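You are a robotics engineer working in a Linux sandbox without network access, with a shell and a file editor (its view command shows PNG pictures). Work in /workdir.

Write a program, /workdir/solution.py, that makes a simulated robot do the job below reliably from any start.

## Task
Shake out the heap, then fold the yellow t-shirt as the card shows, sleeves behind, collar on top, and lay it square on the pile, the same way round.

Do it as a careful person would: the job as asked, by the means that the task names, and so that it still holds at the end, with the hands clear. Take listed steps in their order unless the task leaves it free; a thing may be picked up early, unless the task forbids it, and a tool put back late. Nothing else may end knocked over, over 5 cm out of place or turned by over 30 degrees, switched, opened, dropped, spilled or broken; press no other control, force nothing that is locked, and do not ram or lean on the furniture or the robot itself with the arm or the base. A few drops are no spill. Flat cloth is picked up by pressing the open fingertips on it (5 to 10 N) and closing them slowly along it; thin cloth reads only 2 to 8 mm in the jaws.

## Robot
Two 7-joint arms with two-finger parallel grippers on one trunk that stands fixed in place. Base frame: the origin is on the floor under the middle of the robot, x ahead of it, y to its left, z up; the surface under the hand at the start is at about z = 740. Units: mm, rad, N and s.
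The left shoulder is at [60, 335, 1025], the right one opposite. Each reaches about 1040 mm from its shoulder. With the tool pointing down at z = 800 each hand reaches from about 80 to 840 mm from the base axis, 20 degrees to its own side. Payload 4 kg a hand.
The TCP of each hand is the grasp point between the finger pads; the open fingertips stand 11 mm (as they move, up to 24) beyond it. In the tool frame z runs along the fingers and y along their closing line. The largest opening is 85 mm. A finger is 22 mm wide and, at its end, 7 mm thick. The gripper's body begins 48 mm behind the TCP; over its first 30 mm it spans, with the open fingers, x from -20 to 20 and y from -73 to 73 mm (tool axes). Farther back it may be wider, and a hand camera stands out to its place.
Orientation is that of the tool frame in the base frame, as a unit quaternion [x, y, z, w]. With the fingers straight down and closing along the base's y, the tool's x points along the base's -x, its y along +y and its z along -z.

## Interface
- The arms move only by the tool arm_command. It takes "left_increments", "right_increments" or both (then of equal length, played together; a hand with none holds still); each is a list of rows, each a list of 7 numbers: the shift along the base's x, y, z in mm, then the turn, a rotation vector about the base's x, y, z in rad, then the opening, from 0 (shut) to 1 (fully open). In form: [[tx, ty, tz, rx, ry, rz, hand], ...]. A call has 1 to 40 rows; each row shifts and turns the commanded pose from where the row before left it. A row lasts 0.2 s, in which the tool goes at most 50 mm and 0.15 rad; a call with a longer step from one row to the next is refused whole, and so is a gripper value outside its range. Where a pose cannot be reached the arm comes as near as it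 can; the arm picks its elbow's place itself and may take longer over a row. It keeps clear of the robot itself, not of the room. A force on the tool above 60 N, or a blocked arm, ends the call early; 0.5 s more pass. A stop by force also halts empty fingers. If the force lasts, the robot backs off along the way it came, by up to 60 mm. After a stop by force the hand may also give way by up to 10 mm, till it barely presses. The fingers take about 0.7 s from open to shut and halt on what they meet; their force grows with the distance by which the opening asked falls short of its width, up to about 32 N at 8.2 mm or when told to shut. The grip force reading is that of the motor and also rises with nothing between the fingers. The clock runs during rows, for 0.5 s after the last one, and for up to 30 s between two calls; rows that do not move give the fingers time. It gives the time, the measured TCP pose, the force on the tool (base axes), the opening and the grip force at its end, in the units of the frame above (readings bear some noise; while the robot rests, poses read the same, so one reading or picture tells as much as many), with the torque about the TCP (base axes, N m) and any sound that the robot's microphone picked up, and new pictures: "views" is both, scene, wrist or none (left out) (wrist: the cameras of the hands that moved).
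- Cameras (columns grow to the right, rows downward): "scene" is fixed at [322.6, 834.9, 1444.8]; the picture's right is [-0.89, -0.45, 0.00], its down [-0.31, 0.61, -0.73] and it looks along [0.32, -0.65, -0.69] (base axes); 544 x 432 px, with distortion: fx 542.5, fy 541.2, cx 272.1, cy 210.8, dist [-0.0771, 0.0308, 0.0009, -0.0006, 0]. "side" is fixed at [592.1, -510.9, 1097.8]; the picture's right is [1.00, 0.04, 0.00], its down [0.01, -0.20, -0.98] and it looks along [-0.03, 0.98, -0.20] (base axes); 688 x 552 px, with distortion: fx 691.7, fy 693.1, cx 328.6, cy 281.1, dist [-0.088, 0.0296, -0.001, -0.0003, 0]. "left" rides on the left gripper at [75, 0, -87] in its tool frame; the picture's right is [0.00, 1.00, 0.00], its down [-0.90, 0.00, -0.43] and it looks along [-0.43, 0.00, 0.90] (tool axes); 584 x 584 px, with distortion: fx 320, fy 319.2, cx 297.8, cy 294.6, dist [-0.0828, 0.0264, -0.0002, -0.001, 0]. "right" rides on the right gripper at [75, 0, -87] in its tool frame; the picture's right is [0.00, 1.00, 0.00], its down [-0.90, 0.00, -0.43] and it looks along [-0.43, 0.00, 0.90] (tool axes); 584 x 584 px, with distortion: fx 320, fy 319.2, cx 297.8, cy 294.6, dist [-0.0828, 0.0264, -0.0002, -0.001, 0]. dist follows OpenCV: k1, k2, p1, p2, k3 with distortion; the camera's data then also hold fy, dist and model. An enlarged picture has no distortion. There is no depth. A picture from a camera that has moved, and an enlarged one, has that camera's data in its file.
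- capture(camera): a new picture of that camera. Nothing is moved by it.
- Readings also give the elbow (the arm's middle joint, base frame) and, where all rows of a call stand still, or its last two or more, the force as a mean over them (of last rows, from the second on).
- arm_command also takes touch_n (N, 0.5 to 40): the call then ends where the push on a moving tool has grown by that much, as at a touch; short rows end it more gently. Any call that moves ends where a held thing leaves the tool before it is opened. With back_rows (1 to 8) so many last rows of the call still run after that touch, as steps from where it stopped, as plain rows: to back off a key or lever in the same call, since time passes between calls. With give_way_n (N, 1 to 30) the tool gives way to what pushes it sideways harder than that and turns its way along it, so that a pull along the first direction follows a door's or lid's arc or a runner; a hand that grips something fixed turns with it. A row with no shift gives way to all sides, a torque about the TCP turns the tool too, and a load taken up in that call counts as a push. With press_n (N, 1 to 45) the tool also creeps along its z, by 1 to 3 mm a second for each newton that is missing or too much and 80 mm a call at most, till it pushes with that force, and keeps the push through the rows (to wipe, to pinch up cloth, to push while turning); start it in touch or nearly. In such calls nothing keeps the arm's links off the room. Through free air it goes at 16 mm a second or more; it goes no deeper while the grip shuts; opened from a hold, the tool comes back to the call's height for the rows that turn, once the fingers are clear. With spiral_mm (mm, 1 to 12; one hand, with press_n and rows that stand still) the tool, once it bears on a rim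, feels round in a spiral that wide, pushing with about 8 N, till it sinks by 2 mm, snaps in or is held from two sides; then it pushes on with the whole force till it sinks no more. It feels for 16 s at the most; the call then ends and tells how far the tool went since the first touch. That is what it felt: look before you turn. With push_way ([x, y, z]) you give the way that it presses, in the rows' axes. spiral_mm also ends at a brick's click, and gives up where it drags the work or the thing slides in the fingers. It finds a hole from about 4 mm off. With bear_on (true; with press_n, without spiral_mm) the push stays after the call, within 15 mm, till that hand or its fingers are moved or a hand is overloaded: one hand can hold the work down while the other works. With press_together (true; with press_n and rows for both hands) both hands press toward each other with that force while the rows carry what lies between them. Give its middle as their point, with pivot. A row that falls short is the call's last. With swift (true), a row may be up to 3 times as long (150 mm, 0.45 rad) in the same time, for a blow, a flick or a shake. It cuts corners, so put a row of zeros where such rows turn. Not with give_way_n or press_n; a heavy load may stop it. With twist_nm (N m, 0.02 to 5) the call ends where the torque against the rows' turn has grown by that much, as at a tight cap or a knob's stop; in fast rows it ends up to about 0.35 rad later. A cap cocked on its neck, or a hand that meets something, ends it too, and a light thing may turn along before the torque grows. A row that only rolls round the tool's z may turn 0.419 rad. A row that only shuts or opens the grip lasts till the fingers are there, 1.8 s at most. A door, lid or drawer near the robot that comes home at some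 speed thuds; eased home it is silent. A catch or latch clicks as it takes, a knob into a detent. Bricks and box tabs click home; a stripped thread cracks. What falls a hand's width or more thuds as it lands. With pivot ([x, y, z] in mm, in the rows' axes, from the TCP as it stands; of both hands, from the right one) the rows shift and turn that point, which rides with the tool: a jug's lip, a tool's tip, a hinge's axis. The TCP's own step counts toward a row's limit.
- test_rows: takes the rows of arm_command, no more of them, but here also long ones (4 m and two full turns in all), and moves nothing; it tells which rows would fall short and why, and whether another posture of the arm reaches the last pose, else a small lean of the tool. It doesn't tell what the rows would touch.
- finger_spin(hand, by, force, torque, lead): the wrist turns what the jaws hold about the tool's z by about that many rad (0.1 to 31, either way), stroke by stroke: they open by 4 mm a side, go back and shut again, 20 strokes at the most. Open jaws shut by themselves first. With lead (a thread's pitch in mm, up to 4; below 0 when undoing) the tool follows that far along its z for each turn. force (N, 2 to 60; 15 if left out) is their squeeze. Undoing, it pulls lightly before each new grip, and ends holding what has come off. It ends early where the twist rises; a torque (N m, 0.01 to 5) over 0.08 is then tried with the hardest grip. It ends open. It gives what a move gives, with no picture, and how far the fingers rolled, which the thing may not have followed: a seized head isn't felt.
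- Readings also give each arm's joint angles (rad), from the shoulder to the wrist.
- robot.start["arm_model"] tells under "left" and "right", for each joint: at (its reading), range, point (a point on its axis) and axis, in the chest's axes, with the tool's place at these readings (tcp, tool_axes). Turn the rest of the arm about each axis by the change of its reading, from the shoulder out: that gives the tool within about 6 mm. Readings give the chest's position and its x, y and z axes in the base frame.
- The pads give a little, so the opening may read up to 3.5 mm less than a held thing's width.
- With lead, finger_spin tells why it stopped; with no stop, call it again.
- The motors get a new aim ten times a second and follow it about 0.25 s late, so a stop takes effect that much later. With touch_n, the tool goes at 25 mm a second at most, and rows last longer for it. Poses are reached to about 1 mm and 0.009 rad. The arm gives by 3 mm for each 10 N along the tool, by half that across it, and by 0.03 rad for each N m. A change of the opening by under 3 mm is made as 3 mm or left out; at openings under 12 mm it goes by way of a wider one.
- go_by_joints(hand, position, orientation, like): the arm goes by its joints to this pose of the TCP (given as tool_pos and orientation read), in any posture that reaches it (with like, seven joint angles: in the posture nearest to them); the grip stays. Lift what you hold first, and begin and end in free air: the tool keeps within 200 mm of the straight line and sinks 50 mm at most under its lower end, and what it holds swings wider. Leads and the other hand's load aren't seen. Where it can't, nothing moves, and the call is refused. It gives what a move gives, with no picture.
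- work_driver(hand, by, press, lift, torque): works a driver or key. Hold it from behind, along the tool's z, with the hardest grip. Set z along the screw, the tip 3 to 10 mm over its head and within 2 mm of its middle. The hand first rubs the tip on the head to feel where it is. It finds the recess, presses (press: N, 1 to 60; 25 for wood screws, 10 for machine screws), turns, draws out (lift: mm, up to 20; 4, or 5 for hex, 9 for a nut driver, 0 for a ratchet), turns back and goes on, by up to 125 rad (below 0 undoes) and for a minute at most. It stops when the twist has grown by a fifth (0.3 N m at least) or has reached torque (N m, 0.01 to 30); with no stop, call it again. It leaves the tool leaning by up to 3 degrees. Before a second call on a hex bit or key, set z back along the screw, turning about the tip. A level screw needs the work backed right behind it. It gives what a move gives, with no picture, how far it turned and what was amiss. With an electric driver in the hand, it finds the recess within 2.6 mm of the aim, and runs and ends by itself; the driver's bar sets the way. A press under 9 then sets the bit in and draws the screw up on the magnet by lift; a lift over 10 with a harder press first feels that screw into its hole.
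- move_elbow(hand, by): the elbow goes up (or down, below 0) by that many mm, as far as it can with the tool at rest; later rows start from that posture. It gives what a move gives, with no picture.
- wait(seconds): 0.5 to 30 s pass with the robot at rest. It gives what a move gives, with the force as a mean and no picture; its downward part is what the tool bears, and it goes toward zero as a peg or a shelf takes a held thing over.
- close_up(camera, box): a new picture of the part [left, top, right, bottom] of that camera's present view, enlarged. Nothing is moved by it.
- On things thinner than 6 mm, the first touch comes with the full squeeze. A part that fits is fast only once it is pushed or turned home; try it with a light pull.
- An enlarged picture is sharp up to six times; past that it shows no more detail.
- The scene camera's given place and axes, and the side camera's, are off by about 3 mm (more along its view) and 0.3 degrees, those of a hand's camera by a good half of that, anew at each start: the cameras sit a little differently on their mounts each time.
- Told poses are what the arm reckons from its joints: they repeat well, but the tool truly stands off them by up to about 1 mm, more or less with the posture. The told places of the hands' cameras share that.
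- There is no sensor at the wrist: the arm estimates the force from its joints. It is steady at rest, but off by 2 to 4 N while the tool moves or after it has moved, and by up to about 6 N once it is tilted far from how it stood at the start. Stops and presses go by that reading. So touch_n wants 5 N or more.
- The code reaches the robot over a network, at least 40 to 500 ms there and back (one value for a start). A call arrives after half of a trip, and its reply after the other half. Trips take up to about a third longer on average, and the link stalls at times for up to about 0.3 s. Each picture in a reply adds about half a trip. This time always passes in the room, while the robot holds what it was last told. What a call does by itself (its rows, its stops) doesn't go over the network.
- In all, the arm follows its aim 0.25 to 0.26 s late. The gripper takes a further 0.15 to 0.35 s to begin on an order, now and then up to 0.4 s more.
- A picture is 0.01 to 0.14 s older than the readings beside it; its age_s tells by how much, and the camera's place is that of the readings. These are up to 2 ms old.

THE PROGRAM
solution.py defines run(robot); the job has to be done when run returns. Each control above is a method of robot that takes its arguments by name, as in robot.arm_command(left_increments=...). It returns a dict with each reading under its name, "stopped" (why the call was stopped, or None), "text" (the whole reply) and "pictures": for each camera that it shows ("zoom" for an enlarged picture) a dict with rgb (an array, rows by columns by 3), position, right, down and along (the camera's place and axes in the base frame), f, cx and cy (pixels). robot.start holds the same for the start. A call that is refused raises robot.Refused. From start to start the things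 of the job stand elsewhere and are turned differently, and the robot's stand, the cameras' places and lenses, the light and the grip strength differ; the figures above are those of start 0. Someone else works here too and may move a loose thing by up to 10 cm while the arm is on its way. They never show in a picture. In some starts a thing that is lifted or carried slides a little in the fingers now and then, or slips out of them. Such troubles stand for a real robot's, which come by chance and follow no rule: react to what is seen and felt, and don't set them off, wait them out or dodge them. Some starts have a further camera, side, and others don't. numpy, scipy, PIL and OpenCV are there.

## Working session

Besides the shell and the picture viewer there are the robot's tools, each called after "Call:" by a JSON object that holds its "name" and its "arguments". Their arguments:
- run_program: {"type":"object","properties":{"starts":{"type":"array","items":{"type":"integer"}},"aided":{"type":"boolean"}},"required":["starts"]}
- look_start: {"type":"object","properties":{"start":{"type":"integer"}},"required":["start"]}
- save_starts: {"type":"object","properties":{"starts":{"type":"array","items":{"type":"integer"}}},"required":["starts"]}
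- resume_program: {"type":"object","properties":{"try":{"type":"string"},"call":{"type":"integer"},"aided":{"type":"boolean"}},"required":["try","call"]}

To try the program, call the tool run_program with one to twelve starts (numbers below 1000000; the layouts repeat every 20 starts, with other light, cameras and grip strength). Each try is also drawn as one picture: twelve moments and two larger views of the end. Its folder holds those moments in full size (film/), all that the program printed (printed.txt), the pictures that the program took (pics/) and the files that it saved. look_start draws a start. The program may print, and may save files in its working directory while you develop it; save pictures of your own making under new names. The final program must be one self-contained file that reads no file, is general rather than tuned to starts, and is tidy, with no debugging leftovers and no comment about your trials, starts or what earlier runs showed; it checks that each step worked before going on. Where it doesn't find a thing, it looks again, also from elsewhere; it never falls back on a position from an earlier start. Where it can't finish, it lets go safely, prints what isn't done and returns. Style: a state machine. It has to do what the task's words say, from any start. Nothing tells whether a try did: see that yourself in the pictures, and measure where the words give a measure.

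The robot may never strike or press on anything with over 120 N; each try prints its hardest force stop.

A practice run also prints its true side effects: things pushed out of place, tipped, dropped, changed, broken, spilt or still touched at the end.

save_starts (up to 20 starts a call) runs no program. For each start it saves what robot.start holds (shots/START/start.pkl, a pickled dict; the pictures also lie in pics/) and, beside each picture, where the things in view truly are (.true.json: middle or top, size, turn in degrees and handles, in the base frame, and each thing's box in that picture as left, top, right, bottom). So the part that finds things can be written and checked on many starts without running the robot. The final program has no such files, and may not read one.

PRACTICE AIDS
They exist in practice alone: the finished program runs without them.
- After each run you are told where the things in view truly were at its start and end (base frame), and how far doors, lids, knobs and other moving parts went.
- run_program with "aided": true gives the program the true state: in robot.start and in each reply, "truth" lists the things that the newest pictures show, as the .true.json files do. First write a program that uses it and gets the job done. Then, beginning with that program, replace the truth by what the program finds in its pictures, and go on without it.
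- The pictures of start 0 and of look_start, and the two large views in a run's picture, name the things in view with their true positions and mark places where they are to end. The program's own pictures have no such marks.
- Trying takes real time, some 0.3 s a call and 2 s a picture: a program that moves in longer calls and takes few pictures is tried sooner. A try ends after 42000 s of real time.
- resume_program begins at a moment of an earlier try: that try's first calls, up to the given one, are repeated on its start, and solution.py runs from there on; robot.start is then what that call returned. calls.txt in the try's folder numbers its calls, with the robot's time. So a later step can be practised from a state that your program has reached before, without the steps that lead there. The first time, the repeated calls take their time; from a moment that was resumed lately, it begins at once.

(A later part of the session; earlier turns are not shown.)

```bash
cd /workdir && sed -n 1,330p src/d_job.py
```

```text
# --------------------------------------------------------------------- job

UPPER_HALF = np.arange(60.0, 221.0, 20.0)     # stations below the collar at which the width is read


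class State(enum.Enum):
    SURVEY = "find the pile, the card and the table's edge"
    ASSESS = "find the shirt"
    SHAKE = "shake out the heap"
    SPREAD = "lay the shirt flat, face down"
    FOLD_CORNER = "fold a side in at the hem"
    FOLD_SLEEVE = "fold a side in with its sleeve"
    FOLD_HEM = "fold the hem up to the collar"
    TURN_OVER = "turn the shirt over onto the pile"
    INSPECT = "check the shirt on the pile"
    LAY_AGAIN = "lift the shirt and lay it on the pile again"
    STRAIGHTEN = "draw the shirt square on the pile"
    DONE = "done"


class GiveUp(Exception):
    """The job can't be finished."""


def both(frame, along, z, spacing, yaws, leans=((0.0, 0.0), (0.0, 0.0))):
    """Poses of the two hands side by side across the frame, the left one on its left."""
    return {hand: within_reach(hand, pose(frame.at(along, side * spacing / 2), z, yaw, lean))
            for hand, side, yaw, lean in zip(HANDS, (1, -1), yaws, leans)}


def at_height(points, z):
    return np.column_stack([points, np.full(len(points), z)])


class Job:
    MAX_VISITS = {State.SHAKE: 5, State.SPREAD: 8, State.TURN_OVER: 5}
    RIGHT_REST = pose((410, -120), 1060, 30, unit(30) * 10)
    TIP_GRIP = (50.0, 20.0)         # opening, and how far in from the edge the pinch is set
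    HEM_GRIP = (40.0, 16.0)
    CROSS_GRIP = (28.0, 10.0)
    SLEEVE_GRIP = (32.0, 10.0)
    CORNER_GRIP = (28.0, 8.0)
    STRIP_GRIP, STRIP_SPACING = (36.0, 13.0), 110.0
    PACKET_GRIP, PACKET_SPACING = (56.0, 16.0), 110.0
    NUDGE_GRIP = (36.0, 10.0)
    SHAKE_SPACING = 440.0
    SHAKE_PATH = ((165, 1175), (175, 1080), (310, 910), (450, 815), (570, 790))
    CARD_MARGIN = 10.0
    HALF_WIDTH = {-1: 86.0, 1: 84.0}
    SIDE_APEX = (0.42, 1.0)
    SIDE_RELEASE = 40.0
    SIDE_GIVE, CORNER_GIVE = 7.0, 4.0
    CORNER_APEX, CORNER_RELEASE = 48.0, (15.0, 26.0)
    HEM_FOLD, HEM_BEND = 218.0, 15.0
    HEM_RELEASE = (30.0, 34.0)
    PACKET_TILTS, PACKET_TOE = (-15.0, 20.0), 12.0
    PILE_LEAN, PILE_FAR, PILE_DIP, PILE_BOW, PILE_NEAR = 30.0, 150.0, 20.0, 30.0, -121.0
    PILE_RELEASE = (26.0, 30.0, 4.0)

    def __init__(self, robot):
        self.robot = robot
        self.arms = Arms(robot)
        self.visits = dict.fromkeys(State, 0)
        self.pile = self.pile_top = self.card = self.edge = None
        self.cloth = self.hem = self.top = self.look_again = None
        self.side = self.crease = self.flat_tip = None
        self.face_up = self.face_known = self.rumpled = False

    def run(self):
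        steps = {State.SURVEY: self.survey, State.ASSESS: self.assess, State.SHAKE: self.shake,
                 State.SPREAD: self.spread, State.FOLD_CORNER: self.fold_corner,
                 State.FOLD_SLEEVE: self.fold_sleeve, State.FOLD_HEM: self.fold_hem,
                 State.TURN_OVER: self.turn_over, State.INSPECT: self.inspect,
                 State.LAY_AGAIN: self.lay_again, State.STRAIGHTEN: self.straighten}
        state = State.SURVEY
        try:
            while state is not State.DONE:
                self.visits[state] += 1
                if self.visits[state] > self.MAX_VISITS.get(state, 16):
                    raise GiveUp("it was tried too often")
                try:
                    state = self.attempt(state, steps[state])
                except (Trouble, self.robot.Refused) as trouble:
                    print(f"Trouble in '{state.value}': {trouble}.")
                    self.put_down()
                    state = State.SURVEY if self.pile is None else State.ASSESS
        except GiveUp as reason:
            self.put_down()
            print(f"Not done: {state.value}, and what follows it: {reason}.")

    def attempt(self, state, step):
        """Do a step and tell the next; a missed pinch is tried again after a new look."""
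        try:
            return step()
        except Missed as missed:
            print(f"Missed in '{state.value}': {missed}.")
            if state in (State.SHAKE, State.SPREAD) or self.arms.misses > 3:
                return State.ASSESS
            self.look_again()
            return state

    def grip(self, usual):
        """Opening and inset of a pinch; each miss makes them larger."""
        return np.add(usual, np.multiply((6, 9), self.arms.misses % 4))

    # ---- looking

    def look(self, centre=(550.0, 390.0), height=1200.0, level=TABLE + 2):
        """The shirt, seen by the left hand's camera from above that point."""
        self.look_again = partial(self.look, centre, height, level)
        views = [(np.array(centre), height), (np.array([560.0, 600.0]), 1200.0),
                 (np.array([520.0, 150.0]), 1200.0)]
        cloth = None
        for point, z in views:
            over = within_reach("left", pose(point - [58, 0], z, 0, (8, 0)))
            self.arms.move(Way({"left": over, "right": self.RIGHT_REST}, opening=FULL_OPENING))
            self.arms.unwind()
            cloth = Plan(self.arms.picture("left"), level).shirt()
            if cloth is not None:
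                low, high = cloth.outline.min(0) - 40, cloth.outline.max(0) + 40
                corners = list(itertools.product(*zip(low, high)))
                cloth = Plan(self.arms.picture("left", at_height(corners, level)), level).shirt()
            if cloth is not None:
                self.cloth = cloth
                return cloth
        raise GiveUp("the shirt isn't to be seen on the table")

    def view_pile(self, point):
        """An enlarged picture of the pile's place from above that point."""
        over = within_reach("right", pose(point - [58, 0], 1130, 0, (8, 0)))
        self.arms.move(Way({"right": over}, opening=FULL_OPENING))
        corners = [self.pile.at(along, across) for along in (-170, 170) for across in (-170, 170)]
        return self.arms.picture("right", at_height(corners, self.pile_top))

    def find_pile(self):
        """Place, direction and height of the top shirt, from two views a step apart."""
        self.pile_top = self.pile_top or TABLE + 50
        for point in ((400, -80), (560, -200), (620, 20)):
            over = within_reach("right", pose(point, 1120, 0, (10, 0)))
            self.arms.move(Way({"right": over}, opening=FULL_OPENING))
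            top = Plan(self.arms.picture("right"), self.pile_top).pile_top()
            if top is None:
                continue
            self.pile = top.box(0)
            pictures = [self.view_pile(self.pile.origin + [0, step]) for step in (-130, 0)]
            tops = [Plan(picture, self.pile_top).pile_top() for picture in pictures]
            if None in tops:
                continue
            eyes = [np.asarray(picture["position"]) for picture in pictures]
            rays = [(top.middle - eye[:2]) / (eye[2] - self.pile_top) for top, eye in zip(tops, eyes)]
            self.pile_top += (tops[0].middle[1] - tops[1].middle[1]) / (rays[0][1] - rays[1][1])
            top = Plan(pictures[1], self.pile_top).pile_top()
            self.pile_top += 9      # the outline lies below the rounded top
            boxes = [top.box(about) for about in (0, 90, 180, 270)]
            self.pile = max((box for box in boxes if box.length > box.width), key=top.neckline)
            return
        self.pile = None
        raise GiveUp("the pile isn't to be seen")

    def level_at(self, point):
        return self.pile_top if self.pile.distance(point) < 30 else TABLE

    def free_depth(self, low, high):
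        """The x up to which the table is free between these values of y."""
        near = self.card[(self.card[:, 1] > low) & (self.card[:, 1] < high)]
        return near[:, 0].min(initial=850.0)

    def flat_place(self):
        """Where the hem is to lie: clear of card and pile, within reach, and the collar on the table."""
        board = Box(self.pile.origin, self.pile.angle, 255, 255)
        best = (math.inf, None)
        for angle, y in itertools.product(range(-20, 21, 2), range(300, 521, 10)):
            line = Frame(np.array([self.edge + 16.0, y]), angle)
            line.origin[1] -= 220 * line.ahead[1]
            along, across = line.local(self.card)
            room = along[abs(across) < SHIRT_WIDTH / 2 + 12].min(initial=math.inf) - self.CARD_MARGIN
            hem = Frame(line.at(min(room, SHIRT_LENGTH)), angle)
            tips = np.array([hem.at(SLEEVE_TIP[0] - SHIRT_LENGTH, side * SLEEVE_TIP[1]) for side in (-1, 1)])
            right_side = [tips[0], hem.at(-280, -210), *(hem.at(-s, -SHIRT_WIDTH / 2) for s in (0, 80, 160))]
            reach, wrist = (norm(hem.at(-15, across) - SHOULDERS["right"][:2]) for across in (-60, -325))
            overhang = self.edge - hem.at(-SHIRT_LENGTH)[0]
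            cost = (0.5 * max(overhang + 15, 0) + 0.6 * max(overhang - 35, 0)
                    + 0.8 * max(self.edge + 40 - tips[:, 0].min(), 0)
                    + 10 * max(25 - board.distance(right_side).min(), 0)
                    + 0.6 * max(wrist - 730, 0) + 10 * max(reach - 975, 0) + 0.4 * abs(angle) + 0.02 * y)
            if cost < best[0]:
                best = (cost, hem)
        return best[1]

    def find_top(self, hem):
        """The middle of the flat shirt's top edge, pointing down to the hem."""
        axis = self.cloth.middle_line(hem, np.arange(-230.0, -39.0, 10.0))
        along, across = axis.local(self.cloth.outline)
        points = [self.cloth.outline[np.argmin(np.where(abs(across - side * 55) < 35, along, 0))]
                  for side in (-1, 1)]
        neck = np.mean(points, 0)
        if neck[0] < self.edge + 2:
            return Frame(axis.at(-SHIRT_LENGTH + 5), axis.angle)
        return Frame(neck, heading(axis.at(-60) - neck))

    def lies_flat(self, hem):
        """Whether the shirt lies fully open, its hem away from the robot."""
        if abs(wrap(hem.angle)) > 30:
            return False
        top = self.find_top(hem)
        length = top.local(hem.origin)[0]
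        body = self.cloth.sides(top, np.arange(210.0, length - 30, 10.0))
        across = top.local(self.cloth.outline)[1]
        return (length > SHIRT_LENGTH - 50 and np.ptp(body, axis=1).min() > SHIRT_WIDTH - 30
                and min(across.max(), -across.min()) > SHIRT_WIDTH / 2 - 5)

    def shows_front(self, hem):
        """Whether the open shirt's deep front neckline is on top."""
        cloth, toward_top = self.cloth, Frame(hem.origin, hem.angle + 180)
        neck = hem.at(-SHIRT_LENGTH)
        if neck[0] < self.edge - 15:
            # A collar that droops over the table's edge shows only from the robot's side.
            self.arms.move(Way({"left": within_reach("left", pose((262, neck[1] + 30), 1000, 135))}))
            cloth = Plan(self.arms.picture("left"), TABLE + 2).shirt() or cloth
        return cloth.neckline(toward_top) > 0.52

    # ---- moving cloth

    def put_down(self):
        """Lay whatever is still held on the free part of the table, and lift the hands."""
        arms = self.arms
        for _ in range(3):
            try:
                held = [hand for hand in HANDS if arms.holds(hand)]
                idle = [hand for hand in HANDS if hand not in held]
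                if idle:
                    arms.move(Way(arms.offset(idle), opening=40),
                              Way({h: arms.offset([h], up=max(900 - arms.pose[h][2], 0))[h] for h in idle}))
                if held:
                    self.lay_loose(held)
                return
            except (Trouble, self.robot.Refused) as trouble:
                print(f"Trouble in putting the shirt down: {trouble}.")

    def lay_loose(self, held):
        arms = self.arms
        middle = np.mean([arms.pose[hand][:3] for hand in held], 0)
        if middle[2] > TABLE + 80 or self.pile.distance(middle[:2]) < 30:
            if len(held) == 1:
                aside = self.RIGHT_REST if held == ["left"] else pose((420, 700), 1100, 0)
                arms.move(Way({"right" if held == ["left"] else "left": aside}))
            arms.move(*(Way(arms.offset(held, place - middle[:2], z - middle[2]))
                        for place, z in ((middle[:2], 1150), (np.array([520, 230]), 1150),
                                         (np.array([520, 470]), TABLE + 40))))
        arms.let_go(held, 50)

    def shake_between(self, poses):
        """Flick what hangs from both hands to and fro."""
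        back = {hand: shifted(target, (-70, 0)) for hand, target in poses.items()}
        self.arms.move(*(Way(p, step=140) for p in (poses, back, back, poses, poses, back, back, poses, poses)),
                       swift=True)
        self.arms.check_hold(HANDS)

    def arc(self, goals, height, count):
        """Ways along an arch of that height from where the hands are."""
        ways = []
        for part in np.linspace(0, 1, count + 1)[1:]:
            share = 0.3 * (1 - math.cos(math.pi * part)) + 0.4 * part
            lift = height * math.sin(math.pi * part)
            start = self.arms.pose
            ways.append(Way({hand: within_reach(hand, shifted(start[hand] + (goal - start[hand]) * share, up=lift))
                             for hand, goal in goals.items()}))
        return ways

    def sideways_line(self, y):
        """A line along the table's free strip, with the left hand to go on its far side."""
        middle = min((self.edge + self.free_depth(170, 520)) / 2 - 12, 535)
        return Frame(np.array([middle, y]), -90)

    # ---- states

    def survey(self):
        self.arms.move(Way({"left": pose((492, 400), 1200, 0, (8, 0)), "right": self.RIGHT_REST},
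                           opening=FULL_OPENING))
        plan = Plan(self.arms.picture("left"), TABLE)
        self.edge = plan.table_edge()
        self.card = plan.card()
        if self.card is None:
            self.card = np.empty((0, 2))
        self.find_pile()
        if abs(wrap(self.pile.angle)) > 60:
            raise GiveUp("the pile points a way that the hands can't lay a shirt")
        return State.ASSESS

    def assess(self):
        cloth = self.look()
        hem = self.hem = cloth.hem()
        if hem is None:
            return State.SHAKE
        extent = -hem.local(cloth.outline)[0].min()
        short = extent < SHIRT_LENGTH - 80 and hem.at(-extent)[0] > self.edge + 10
        if not self.face_known:
            # A top that has flopped over and shows the front lies on the shirt's back.
            self.face_up = cloth.neckline(hem) < 0.4 if short else self.shows_front(hem)
        if self.face_up or short or self.rumpled or not self.lies_flat(hem):
            return State.SPREAD
        self.top = self.find_top(hem)
        return self.begin_side(-1)

    def shake(self):
        arms = self.arms
        self.face_known = False
        pairs = self.cloth.corner_pairs()
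        if not pairs:
            raise GiveUp("the heap shows no corners to take it by")
        corners = sorted(pairs[(self.visits[State.SHAKE] - 1) // 2 % len(pairs)], key=lambda p: -p[1])
        line = heading(corners[0] - corners[1])
        yaw = line if line < 150 else line - 180
        opening, inset = self.grip(self.TIP_GRIP)
        points = [corners[0] - unit(line) * inset, corners[1] + unit(line) * inset]
        targets = {hand: pinch_pose(hand, point, self.level_at(point), yaw)
                   for hand, point in zip(HANDS, points)}
        arms.pinch(targets, opening, clearance=135)
        yaws = np.array([yaw + 90 - line, np.clip(targets["right"][3], -90, 100)])
        front = Frame(np.array([520.0, 380.0]), 0)
        spacing, high = min(norm(points[0] - points[1]) + 80, 400), 1185
        arms.move(Way(arms.offset(HANDS, up=50), step=25), Way(both(front, 0, high, spacing, yaws)))
        slack = arms.tension()
        while spacing < self.SHAKE_SPACING and arms.tension() - slack < 4.0:
            spacing = min(spacing + 50, self.SHAKE_SPACING)
            arms.move(Way(both(front, 0, high, spacing, yaws)))
        if arms.tension() - slack >= 4.0:
            spacing -= 25
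        self.shake_between(both(front, 0, high, spacing, yaws))
        line = self.sideways_line(0)
```

```bash
cd /workdir && sed -n 330,600p src/d_job.py
```

```text
        line = self.sideways_line(0)
        leans = (unit(0) * 20, unit(75) * 36)
        turned = yaws - [85, 0]
        arms.move(Way(both(Frame(line.at(-300), -45), 0, high, spacing, yaws - [45, 0], ((0, 0), leans[1]))),
                  *(Way(both(line, -y, z, np.interp(z, (790, 910, 1080), (320, spacing - 20, spacing)), turned, leans))
                    for y, z in self.SHAKE_PATH))
        arms.let_go(HANDS, 60)
        return State.ASSESS

    def spread(self):
        arms, hem = self.arms, self.hem
        self.face_known = False
        place = self.flat_place()
        # Which hand takes which corner decides the face that comes to lie on top.
        crossed = self.face_up
        line = hem.angle + (-90 if crossed else 90)
        direct = abs(wrap(line - 90)) < 115
        if not direct:
            crossed, line = not crossed, line + 180
        line = 90 + wrap(line - 90)
        opening, inset = self.grip(self.CROSS_GRIP if crossed else self.HEM_GRIP)
        sides = np.array([-1, 1] if crossed else [1, -1])
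        if crossed:
            # A pinch across the very corner turns over without leaving a band along the hem.
            outline = self.cloth.rounded(4)
            outward = [unit(hem.angle + side * 45) for side in sides]
            points = [outline[np.argmax(outline @ way)] - way * inset for way in outward]
            askew = sides * 45
            yaws = line - 180 * (line + askew > 165)
            held, sweep = (inset + opening / 2) * 0.7 + 30, 30
            spacing = min(SHIRT_WIDTH - 1.41 * (inset + opening / 4), norm(points[0] - points[1]) + 10)
        else:
            yaws = np.full(2, line if line < 135 else line - 180)
            points = self.cloth.grip_points(hem, inset, np.ptp(self.cloth.sides(hem, [-25])) - 44)
            askew = np.array([0, 40 if line > 135 else 0])
            held, sweep = inset + opening / 2, 0
            spacing = norm(points[0] - points[1])
            spacing += np.clip(SHIRT_WIDTH - 48 - spacing, -4, 12)
        targets = {hand: pinch_pose(hand, point, TABLE, yaw)
                   for hand, point, yaw in zip(HANDS, points, yaws + askew)}
        arms.pinch(targets, opening)
        self.rumpled = crossed
        yaws = yaws + 90 - line
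        start_yaws = np.array([targets[hand][3] for hand in HANDS])
        front = Frame(np.array([480.0, 370.0]), 0)
        halfway = Frame((np.mean(points, 0) + [520, 370]) / 2, 0.4 * (line - 90))
        arms.move(Way(arms.offset(HANDS, up=40), step=20),
                  Way(both(halfway, 0, 930, spacing, 0.4 * start_yaws + 0.6 * yaws, ((0, 0), unit(60) * 20))),
                  Way(both(front, 0, 1220, spacing, yaws)))
        self.shake_between(both(front, 0, 1220, spacing, yaws))
        if not direct:
            line = self.sideways_line(230)
            arms.move(*(Way(both(line, along, z, spacing, yaws - 90))
                        for along, z in ((-200, 1210), (-260, 1120), (-230, 950), (0, TABLE + 25))))
            arms.let_go(HANDS, opening)
            self.face_up, self.face_known = self.face_up != crossed, True
            return State.ASSESS
        behind = Frame(place.at((self.edge - 55 - place.origin[0]) / place.ahead[0]), 0)
        yaws_there, leans = yaws + place.angle, (place.ahead * 20, (0, 0))
        end = Way(both(place, -held, TABLE + 12, spacing, yaws_there, leans), step=25)
        arms.move(Way(both(behind, 0, 1200, spacing, yaws)), Way(both(behind, 0, 1050, spacing, yaws)),
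                  Way(both(place, -held - 60, 800, spacing, yaws_there, leans), step=110), end, swift=True)
        arms.check_hold(HANDS)
        arms.let_go(HANDS, opening, place.ahead * sweep)
        return State.ASSESS

    def begin_side(self, side):
        """Note, while that side still lies flat, the line to fold it on and its sleeve's tip."""
        self.side = side
        stations = np.arange(200.0, 381.0, 10.0)
        slope, offset = np.polyfit(stations, self.cloth.sides(self.top, stations)[:, max(side, 0)], 1)
        seam = Frame(self.top.at(0, offset), self.top.angle + math.degrees(math.atan(slope)))
        self.crease = Frame(seam.at(0, side * (self.HALF_WIDTH[side] - SHIRT_WIDTH / 2)), seam.angle)
        self.flat_tip = self.sleeve_tip()
        return State.FOLD_CORNER

    def sleeve_tip(self):
        outline = self.cloth.rounded(10)
        outline = outline[(self.top.local(outline)[0] < 230) & (outline[:, 0] > self.edge + 25)]
        return outline[np.argmax(outline @ self.crease.left * self.side)]

    def beyond_crease(self, stations):
        """How far the side in hand reaches out past its fold line."""
        return self.side * self.cloth.sides(self.crease, stations)[:, max(self.side, 0)]

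    def next_fold(self):
        """Look, and tell what is still to be folded in."""
        length = self.look().ends(self.crease, -self.side * 40, 20)[1]
        if self.beyond_crease([length - 25]).max() > 35:
            return State.FOLD_CORNER
        if self.beyond_crease(UPPER_HALF).max() > 35:
            return State.FOLD_SLEEVE
        if self.side < 0:
            return self.begin_side(1)
        self.top = self.cloth.middle_line(self.top, UPPER_HALF)
        if abs(np.median(np.ptp(self.cloth.sides(self.top, UPPER_HALF), axis=1)) - FOLDED_WIDTH) > 50:
            raise Trouble("the sides didn't fold in to the card's width")
        return State.FOLD_HEM

    def carry_edge(self, ways, opening, sweep=(0.0, 0.0)):
        """Carry what the left hand holds and let go; the next look tells if it slipped out early."""
        with contextlib.suppress(Slipped):
            self.arms.move(*ways)
        self.arms.let_go(["left"], opening, sweep)
        return self.next_fold()

    def fold_corner(self):
        crease, side = self.crease, self.side
        out = crease.left * side
        opening, inset = self.grip(self.CORNER_GRIP)
        outline = self.cloth.rounded(6)
        station = crease.local(outline[np.argmax(outline @ (out + crease.ahead))])[0] - 9
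        radius = self.beyond_crease([station])[0] - inset
        self.arms.pinch({"left": pinch_pose("left", crease.at(station, side * radius), TABLE, crease.angle, 28)},
                        opening)
        height, sweep = self.CORNER_RELEASE
        goal = pose(crease.at(station - 5, side * (2 * self.CORNER_GIVE - radius)), TABLE + height,
                    crease.angle, crease.ahead * 22 + out * 35)
        return self.carry_edge(self.arc({"left": goal}, self.CORNER_APEX, 8), opening, -out * sweep)

    def fold_sleeve(self):
        crease, side = self.crease, self.side
        out = crease.left * side
        opening, inset = self.grip(self.SLEEVE_GRIP)
        board = Box(self.pile.origin, self.pile.angle, 250, 250)
        tip = self.sleeve_tip()
        while board.distance(tip + out * (opening / 2 - inset)) < 18:
            inset += 3
        self.arms.pinch({"left": pinch_pose("left", tip - out * inset, TABLE, crease.angle)}, opening)
        # Folding the corner drags the sleeve along; it belongs opposite to where it lay flat.
        start = (self.flat_tip if side * crease.local(tip)[1] > 90 else tip) - out * inset
        radius = side * crease.local(start)[1] - self.SIDE_GIVE
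        share, rise = self.SIDE_APEX
        path = ((0.3 * share, 0.65 * rise * radius), (share, rise * radius), (1, self.SIDE_RELEASE))
        return self.carry_edge([Way({"left": pose(start - out * 2 * radius * part, TABLE + z, crease.angle)}, step=28)
                                for part, z in path], opening)

    def fold_hem(self):
        arms, top = self.arms, self.top
        opening, inset = self.grip(self.STRIP_GRIP)
        points = self.cloth.grip_points(top, inset, self.STRIP_SPACING)
        targets = {hand: pinch_pose(hand, point, TABLE + 3, top.angle + 90, tilt)
                   for hand, point, tilt in zip(HANDS, points, self.PACKET_TILTS)}
        arms.pinch(targets, opening)
        height, sweep = self.HEM_RELEASE
        held_at = top.local(np.mean(points, 0))[0] - opening / 2
        goals = {}
        for hand, side, tilt in zip(HANDS, (1, -1), self.PACKET_TILTS):
            place = top.at(2 * self.HEM_FOLD - held_at + self.HEM_BEND, side * (self.STRIP_SPACING / 2 - 1))
            yaw = 2 * (top.angle + 90) - targets[hand][3]
            goals[hand] = within_reach(hand, pose(place, TABLE + height, yaw, unit(yaw) * tilt))
        arms.move(*self.arc(goals, 145 - height / 2, 12))
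        arms.check_hold(HANDS)
        arms.let_go(HANDS, opening, top.ahead * -sweep)
        cloth = self.look(top.at(FOLDED_LENGTH / 2), 1130, TABLE + 14)
        if abs(cloth.box(top.angle).length - FOLDED_LENGTH) > 60:
            raise Trouble("the hem didn't come to lie at the collar")
        return State.TURN_OVER

    def take_fold(self, toward_fold, level, grip, thickness=1.0):
        """Pinch the packet's fold with both hands; tells its middle line and the hands' poses."""
        opening, inset = grip
        fold = self.cloth.ends(toward_fold, 0, 50)[1]
        axis = self.cloth.middle_line(toward_fold, fold - np.arange(20.0, 171.0, 10.0))
        points = sorted(self.cloth.grip_points(axis, inset, self.PACKET_SPACING), key=lambda p: -p[1])
        targets = {hand: pinch_pose(hand, point, level, wrap(axis.angle, 180) + 90, tilt)
                   for hand, point, tilt in zip(HANDS, points, self.PACKET_TILTS)}
        self.arms.pinch(targets, opening, thickness=thickness)
        return axis, targets

    def lay_on_pile(self, toward_fold, level):
        """Lift the packet by its fold and draw it onto the pile from the far side."""
        arms, pile = self.arms, self.pile
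        opening, inset = self.PACKET_GRIP
        axis, targets = self.take_fold(toward_fold, level, self.PACKET_GRIP, 1.0 if arms.misses else 4.0)
        left, right = (targets[hand][:2] for hand in HANDS)
        grip = Frame((left + right) / 2, wrap(axis.angle, 180))
        tilts = np.array([targets[hand][4:] @ grip.left for hand in HANDS])
        skew = (left - right) @ axis.ahead
        held = inset + opening / 2
        hanging = FOLDED_LENGTH + 10 - held
        high = self.pile_top + hanging + 35

        def over(frame, along, z, collar, toe=1.0, lean=0.0):
            """The hands' poses with the collar lying behind (-1), below (0) or ahead of them (1)."""
            leans = [frame.left * tilt + frame.ahead * lean
                     for tilt in tilts + np.array([-1, 1]) * self.PACKET_TOE * toe]
            poses = both(frame, along, z, self.PACKET_SPACING, [frame.angle + 90] * 2, leans)
            # Each hand keeps its own distance from the collar, so that the shirt hangs plumb.
            turn = math.pi / 2 * collar
            return {hand: shifted(poses[hand], frame.ahead * -math.sin(turn) * side * skew / 2,
                                  math.cos(turn) * side * skew / 2) for hand, side in zip(HANDS, (1, -1))}

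        collar = -round(axis.ahead @ grip.ahead)
        arms.move(Way(over(grip, 8 * collar, level + 37, collar, 0), step=18),
                  Way(over(grip, 50 * collar, level + 132, collar / 2, 0.5)),
                  Way(over(grip, 70 * collar, high, 0)), Way(over(pile, self.PILE_FAR, high, 0), step=35))
        arms.check_hold(HANDS)
        self.hovering()
        # The ends dip behind the pile; its edge then draws both halves taut.
        height, sweep, rise = self.PILE_RELEASE
        first, last = np.array([self.PILE_FAR, hanging - self.PILE_DIP]), np.array([held + self.PILE_NEAR, height])
        ways = []
        for part in np.linspace(0, 1, 9):
            along, z = first + (last - first) * part + [0, 0.63 * self.PILE_BOW * math.sin(math.pi * part)]
            ways.append(Way(over(pile, along, self.pile_top + z, part, 1 - part, self.PILE_LEAN * part), step=20))
        arms.move(*ways)
        arms.check_hold(HANDS)
        arms.let_go(HANDS, opening, pile.ahead * -sweep, rise)
        return State.INSPECT

    def turn_over(self):
        self.find_pile()
        self.arms.move(Way({"right": self.RIGHT_REST}))
        return self.lay_on_pile(self.top, TABLE + 8)

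    def hovering(self):
        pass

    def look_on_pile(self):
        self.look_again = self.look_on_pile
        self.arms.move(Way({"left": pose((450, 420), 1050, 45)}, opening=FULL_OPENING))
        self.cloth = Plan(self.view_pile(self.pile.origin), self.pile_top + 16).shirt()
        if self.cloth is None:
            raise Trouble("the shirt isn't on the pile")
        return self.cloth

    def inspect(self):
        cloth = self.look_on_pile()
        box = cloth.box(self.pile.angle)
        along, across = self.pile.local(box.origin)
        turn = wrap(box.angle - self.pile.angle)
        print(f"On the pile: {box.width:.0f} x {box.length:.0f}, at {along:.0f}, {across:.0f},"
              f" turn {turn:.0f}; neck {cloth.neckline(self.pile):.2f}.")
        if max(abs(along), abs(across), 2 * abs(turn)) > 8 and self.visits[State.STRAIGHTEN] < 2:
            return State.STRAIGHTEN
        return State.DONE

    def lay_again(self):
        box = self.cloth.box(self.pile.angle + 180)
        return self.lay_on_pile(box, self.pile_top + 10)

    def straighten(self):
        """Take the shirt by its fold and draw it to the pile's middle."""
        arms, pile = self.arms, self.pile
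        box = self.cloth.box(pile.angle)
        grip = self.grip(self.NUDGE_GRIP)
        _, targets = self.take_fold(Frame(box.origin, box.angle + 180), self.pile_top + 10, grip)
        goal, turn = Frame(pile.at(7), pile.angle), wrap(pile.angle - box.angle)
        goals = {hand: pose(goal.at(*box.local(target[:2])), arms.pose[hand][2] + 10, target[3] + turn, target[4:])
                 for hand, target in targets.items()}
        arms.move(Way(arms.offset(HANDS, up=10), step=10), Way(goals, step=6), Way(goals))
        arms.let_go(HANDS, grip[0], pile.ahead * -16, 4)
        return State.INSPECT


def run(robot):
    Job(robot).run()
```

```bash
cd /workdir && cat dev/exp_base.py dev/exp9.py dev/build.sh; ls dev
```

```text
# ======== development layer (not part of the final program)
import time, pickle, sys, traceback
_T0=time.time(); _LOG=open('log.txt','w')
def say(*a): print(*a,file=_LOG,flush=True)
PILES= {0: (511.0, -29.0, -2.0), 1: (505.0, -7.0, 11.0), 2: (613.0, -4.0, 10.0), 3: (615.0, -6.0, -17.0), 4: (536.0, -6.0, -7.0), 5: (559.0, -3.0, 3.0), 6: (596.0, -9.0, 17.0), 7: (606.0, -1.0, 24.0), 8: (575.0, -2.0, -9.0), 9: (626.0, -36.0, 3.0), 10: (632.0, -5.0, 14.0), 11: (600.0, -15.0, 16.0), 12: (507.0, -3.0, 5.0), 13: (526.0, -3.0, 15.0), 14: (575.0, -8.0, -20.0), 15: (593.0, -19.0, 15.0), 16: (594.0, -1.0, -8.0), 17: (609.0, -15.0, 2.0), 18: (607.0, -14.0, 7.0), 19: (552.0, -5.0, -7.0)}
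def which(p): return min(PILES,key=lambda k:norm(np.subtract(PILES[k],(*p.origin,p.angle))*[1,1,2]))
def _where():
    f=sys._getframe(2); names=[]
    while f:
        n=f.f_code.co_name
        if n not in('send','move','run','attempt','carry_edge','<genexpr>','<listcomp>','<module>','picture','run_exp') and 'self' in f.f_locals and type(f.f_locals['self']).__name__ in('Job','Arms','Exp') and n not in names: names.append(n)
        f=f.f_back
    return '.'.join(names[::-1])
class Spy:
    def __init__(s,r): s.r=r; s.start=r.start; s.Refused=r.Refused; s.n=0; s.calls=0; s.last=r.start; s.job=None
    def __getattr__(s,n): return getattr(s.r,n)
    def arm_command(s,**kw):
        l=s.last=s.r.arm_command(**kw); s.calls+=1
        def tip(h):
            z=Rotation.from_quat(l[h+'_orientation']).apply(UP); return np.round(np.array(l[h+'_tool_pos'])+22*z).astype(int).tolist()
        say(f"[{_where()}] #{s.calls} t={l['time_s']:.0f} real={time.time()-_T0:.0f}",*[f"{h[0]}:{tip(h)} F{np.round(l[h+'_wrist_force']).astype(int).tolist()} w{l[h+'_grip_width']:.1f} g{l[h+'_grip_force']:.0f}" for h in HANDS if h+'_increments' in kw])
        if s.job is not None and 'press_n' not in kw:
            for h in HANDS:
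                if h+'_increments' in kw and len(kw[h+'_increments'])<40:
                    P=s.job.arms.pose[h]; e=norm(np.array(tip(h))-P[:3]); a=(Rotation.from_quat(l[h+'_orientation'])*rotation_of(P).inv()).magnitude()
                    if e>11 or a>.06: say('     ! off',h,round(e),round(a,2),np.round(P).astype(int).tolist(),l[h+'_joint angles'])
        for ln in l['text'].split('\n'):
            if ln and not ln.startswith(('time_s','left_','right_','chest','left joints','right joints')): say('     >',ln[:300])
        return l
    def go_by_joints(s,**kw):
        say('     go_by_joints',kw['hand'],s.last[kw['hand']+'_joint angles']); l=s.last=s.r.go_by_joints(**kw); s.calls+=1; say('       ->',l[kw['hand']+'_joint angles'],l[kw['hand']+'_tool_pos'],l['stopped']); return l
    def wait(s,seconds): s.calls+=1; say('     wait'); return s.r.wait(seconds=seconds)
    def keep(s,r,key,name):
        s.n+=1; s.calls+=1; nm=f'{s.n:02d}_{name}'
        with open(nm+'.pkl','wb') as f: pickle.dump({**r['pictures'][key],'truth':r.get('truth')},f)
        for t in r.get('truth') or []:
            if 'yellow' in t['name'] and key=='zoom' and 'survey' not in name: say('     truth',nm,{k:(np.round(v).astype(int).tolist() if isinstance(v,list) else v) for k,v in t.items() if k in('top_z','own_corners','neck','lies_open','corners')})
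        return r
    def capture(s,camera): return s.keep(s.r.capture(camera=camera),camera,_where().split('.')[0]+'_'+camera)
    def close_up(s,camera,box): return s.keep(s.r.close_up(camera=camera,box=box),'zoom',_where().split('.')[0]+'_'+camera+'zoom')
def rr(f): return None if f is None else (np.round(f.origin).astype(int).tolist(),round(float(f.angle),1))+((round(f.length),round(f.width)) if isinstance(f,Box) else ())


VAR={ # layout: overrides
 3:dict(HEM_RELEASE=(55,0)),
 6:dict(HEM_RELEASE=(55,0),PILE_BOW=0),
 10:dict(HEM_RELEASE=(45,20),PILE_FAR=170,WIND=True),
 13:dict(HEM_RELEASE=(45,20),CORNER_GIVE=0),
 14:dict(HEM_RELEASE=(65,16),PILE_BOW=0,PILE_FAR=170),
 15:dict(PILE_DIP=35,CORNER_GIVE=8),
 16:dict(HEM_RELEASE=(65,16),STRIP_GRIP=(28,9)),
 17:dict(HEM_RELEASE=(40,0),STRIP_GRIP=(28,9),PILE_BOW=0),
 4:dict(HEM_RELEASE=(45,20),CORNER_APEX=38),
 19:dict(CORNER_APEX=38),
 1:dict(HEM_RELEASE=(45,20),CORNER_RELEASE=(15,14),CORNER_GIVE=0,PILE_DIP=35),
 11:dict(HEM_RELEASE=(55,0),CORNER_RELEASE=(15,14),PILE_FAR=170,WIND=True),
}
class Exp(Job):
    MAX_VISITS={State.SHAKE:2,State.SPREAD:3,State.FOLD_SLEEVE:5,State.FOLD_CORNER:5,State.TURN_OVER:3}
    WIND=False
    def __init__(self,robot):
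        Job.__init__(self,robot); A=self.arms; p0,l0=A.pinch,A.let_go
        def pinch(t,o,**kw):
            say('     targets',{h:np.round(v).astype(int).tolist() for h,v in t.items()}); return p0(t,o,**kw)
        def let_go(*a,**kw):
            if self.visits[State.FOLD_HEM]: self.snap('side')
            return l0(*a,**kw)
        A.pinch,A.let_go=pinch,let_go
    def snap(self,*cams):
        for c in cams:
            try: self.robot.capture(camera=c)
            except self.robot.Refused: pass
    def edges(self): return self.cloth.sides(self.top,np.arange(40.,421,40)).round().astype(int).T.tolist()
    def survey(self):
        s=Job.survey(self); k=which(self.pile); v=VAR.get(k,{}); say('     layout',k,v)
        for a,b in v.items(): setattr(self,a,b)
        say('     pile',rr(self.pile),round(self.pile_top,1),'edge',self.edge,'place',rr(self.flat_place())); return s
    def assess(self):
        if self.visits[State.FOLD_HEM]: self.look(); raise GiveUp('exp end')
        s=Job.assess(self); say('     assess',s.name,'hem',rr(self.hem),'face_up',self.face_up,'top',rr(self.top),'joints',[self.arms.reading[h+'_joint angles'] for h in HANDS])
        return s
    def fold_sleeve(self):
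        say('     sleeve',self.side,'crease',rr(self.crease),'tip',self.flat_tip,self.sleeve_tip(),self.edges()); return Job.fold_sleeve(self)
    def fold_corner(self):
        say('     corner',self.side,'top',rr(self.top),'crease',rr(self.crease),self.edges()); return Job.fold_corner(self)
    def fold_hem(self):
        say('     strip top',rr(self.top),self.edges())
        s=Job.fold_hem(self); say('     packet',rr(self.cloth.box(self.top.angle))); return s
    def hovering(self):
        say('     pile',rr(self.pile),round(self.pile_top,1)); self.snap('scene','side')
    def inspect(self):
        s=Job.inspect(self); self.view_pile(self.pile.origin+[0,-90])
        if not self.visits[State.LAY_AGAIN]: return State.LAY_AGAIN
        if self.visits[State.STRAIGHTEN]: s=State.DONE
        if s is State.DONE and self.WIND:
            A=self.arms; A.move(Way({'left':pose((450,600),1200,0),'right':pose((560,100),1080,75,unit(75)*25)})); r=A.reading
            try:
                A.reading=self.robot.go_by_joints(hand='right',position=r['right_tool_pos'],orientation=r['right_orientation'],like=[0.412,1.452,-1.766,0.927,-1.543,-1.326,3.0]); A.read_poses(HANDS)
            except self.robot.Refused as e: say('refused',e)
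            self.look()
        return s
_nk=Cloth.neckline
def _neckline(self,frame):
    v=_nk(self,frame); say('     neckline',round(v,2),round(frame.angle)); return v
Cloth.neckline=_neckline
def run(robot):
    j=Exp(Spy(robot)); j.robot.job=j
    try: j.run()
    except Exception: say(traceback.format_exc()); print('CRASH',traceback.format_exc()[-60:])
#!/bin/bash
cd /workdir; cat src/a_head.py src/b_vision.py src/c_arms.py src/d_job.py > ${OUT:-solution.py}
if [ -n "$1" ]; then cat dev/exp_base.py dev/$1.py >> ${OUT:-solution.py}; fi
build.sh
cam.py
dry3.py
exp5.py
exp6.py
exp7.py
exp8.py
exp9.py
exp_base.py
exp_t.py
fake.py
fake2.py
lg.py
lib0.py
lib1.py
lib2.py
mk_layouts.py
mont.py
ov.py
p1.py
p2.py
p3.py
raw.py
sheet.py
sol.py
st.py
t_axis.py
t_hang.py
t_hang2.py
t_place.py
t_place2.py
t_place3.py
t_seg.py
t_side.py
t_strip.py
t_track.py
t_vis.py
v.py
w.py
```

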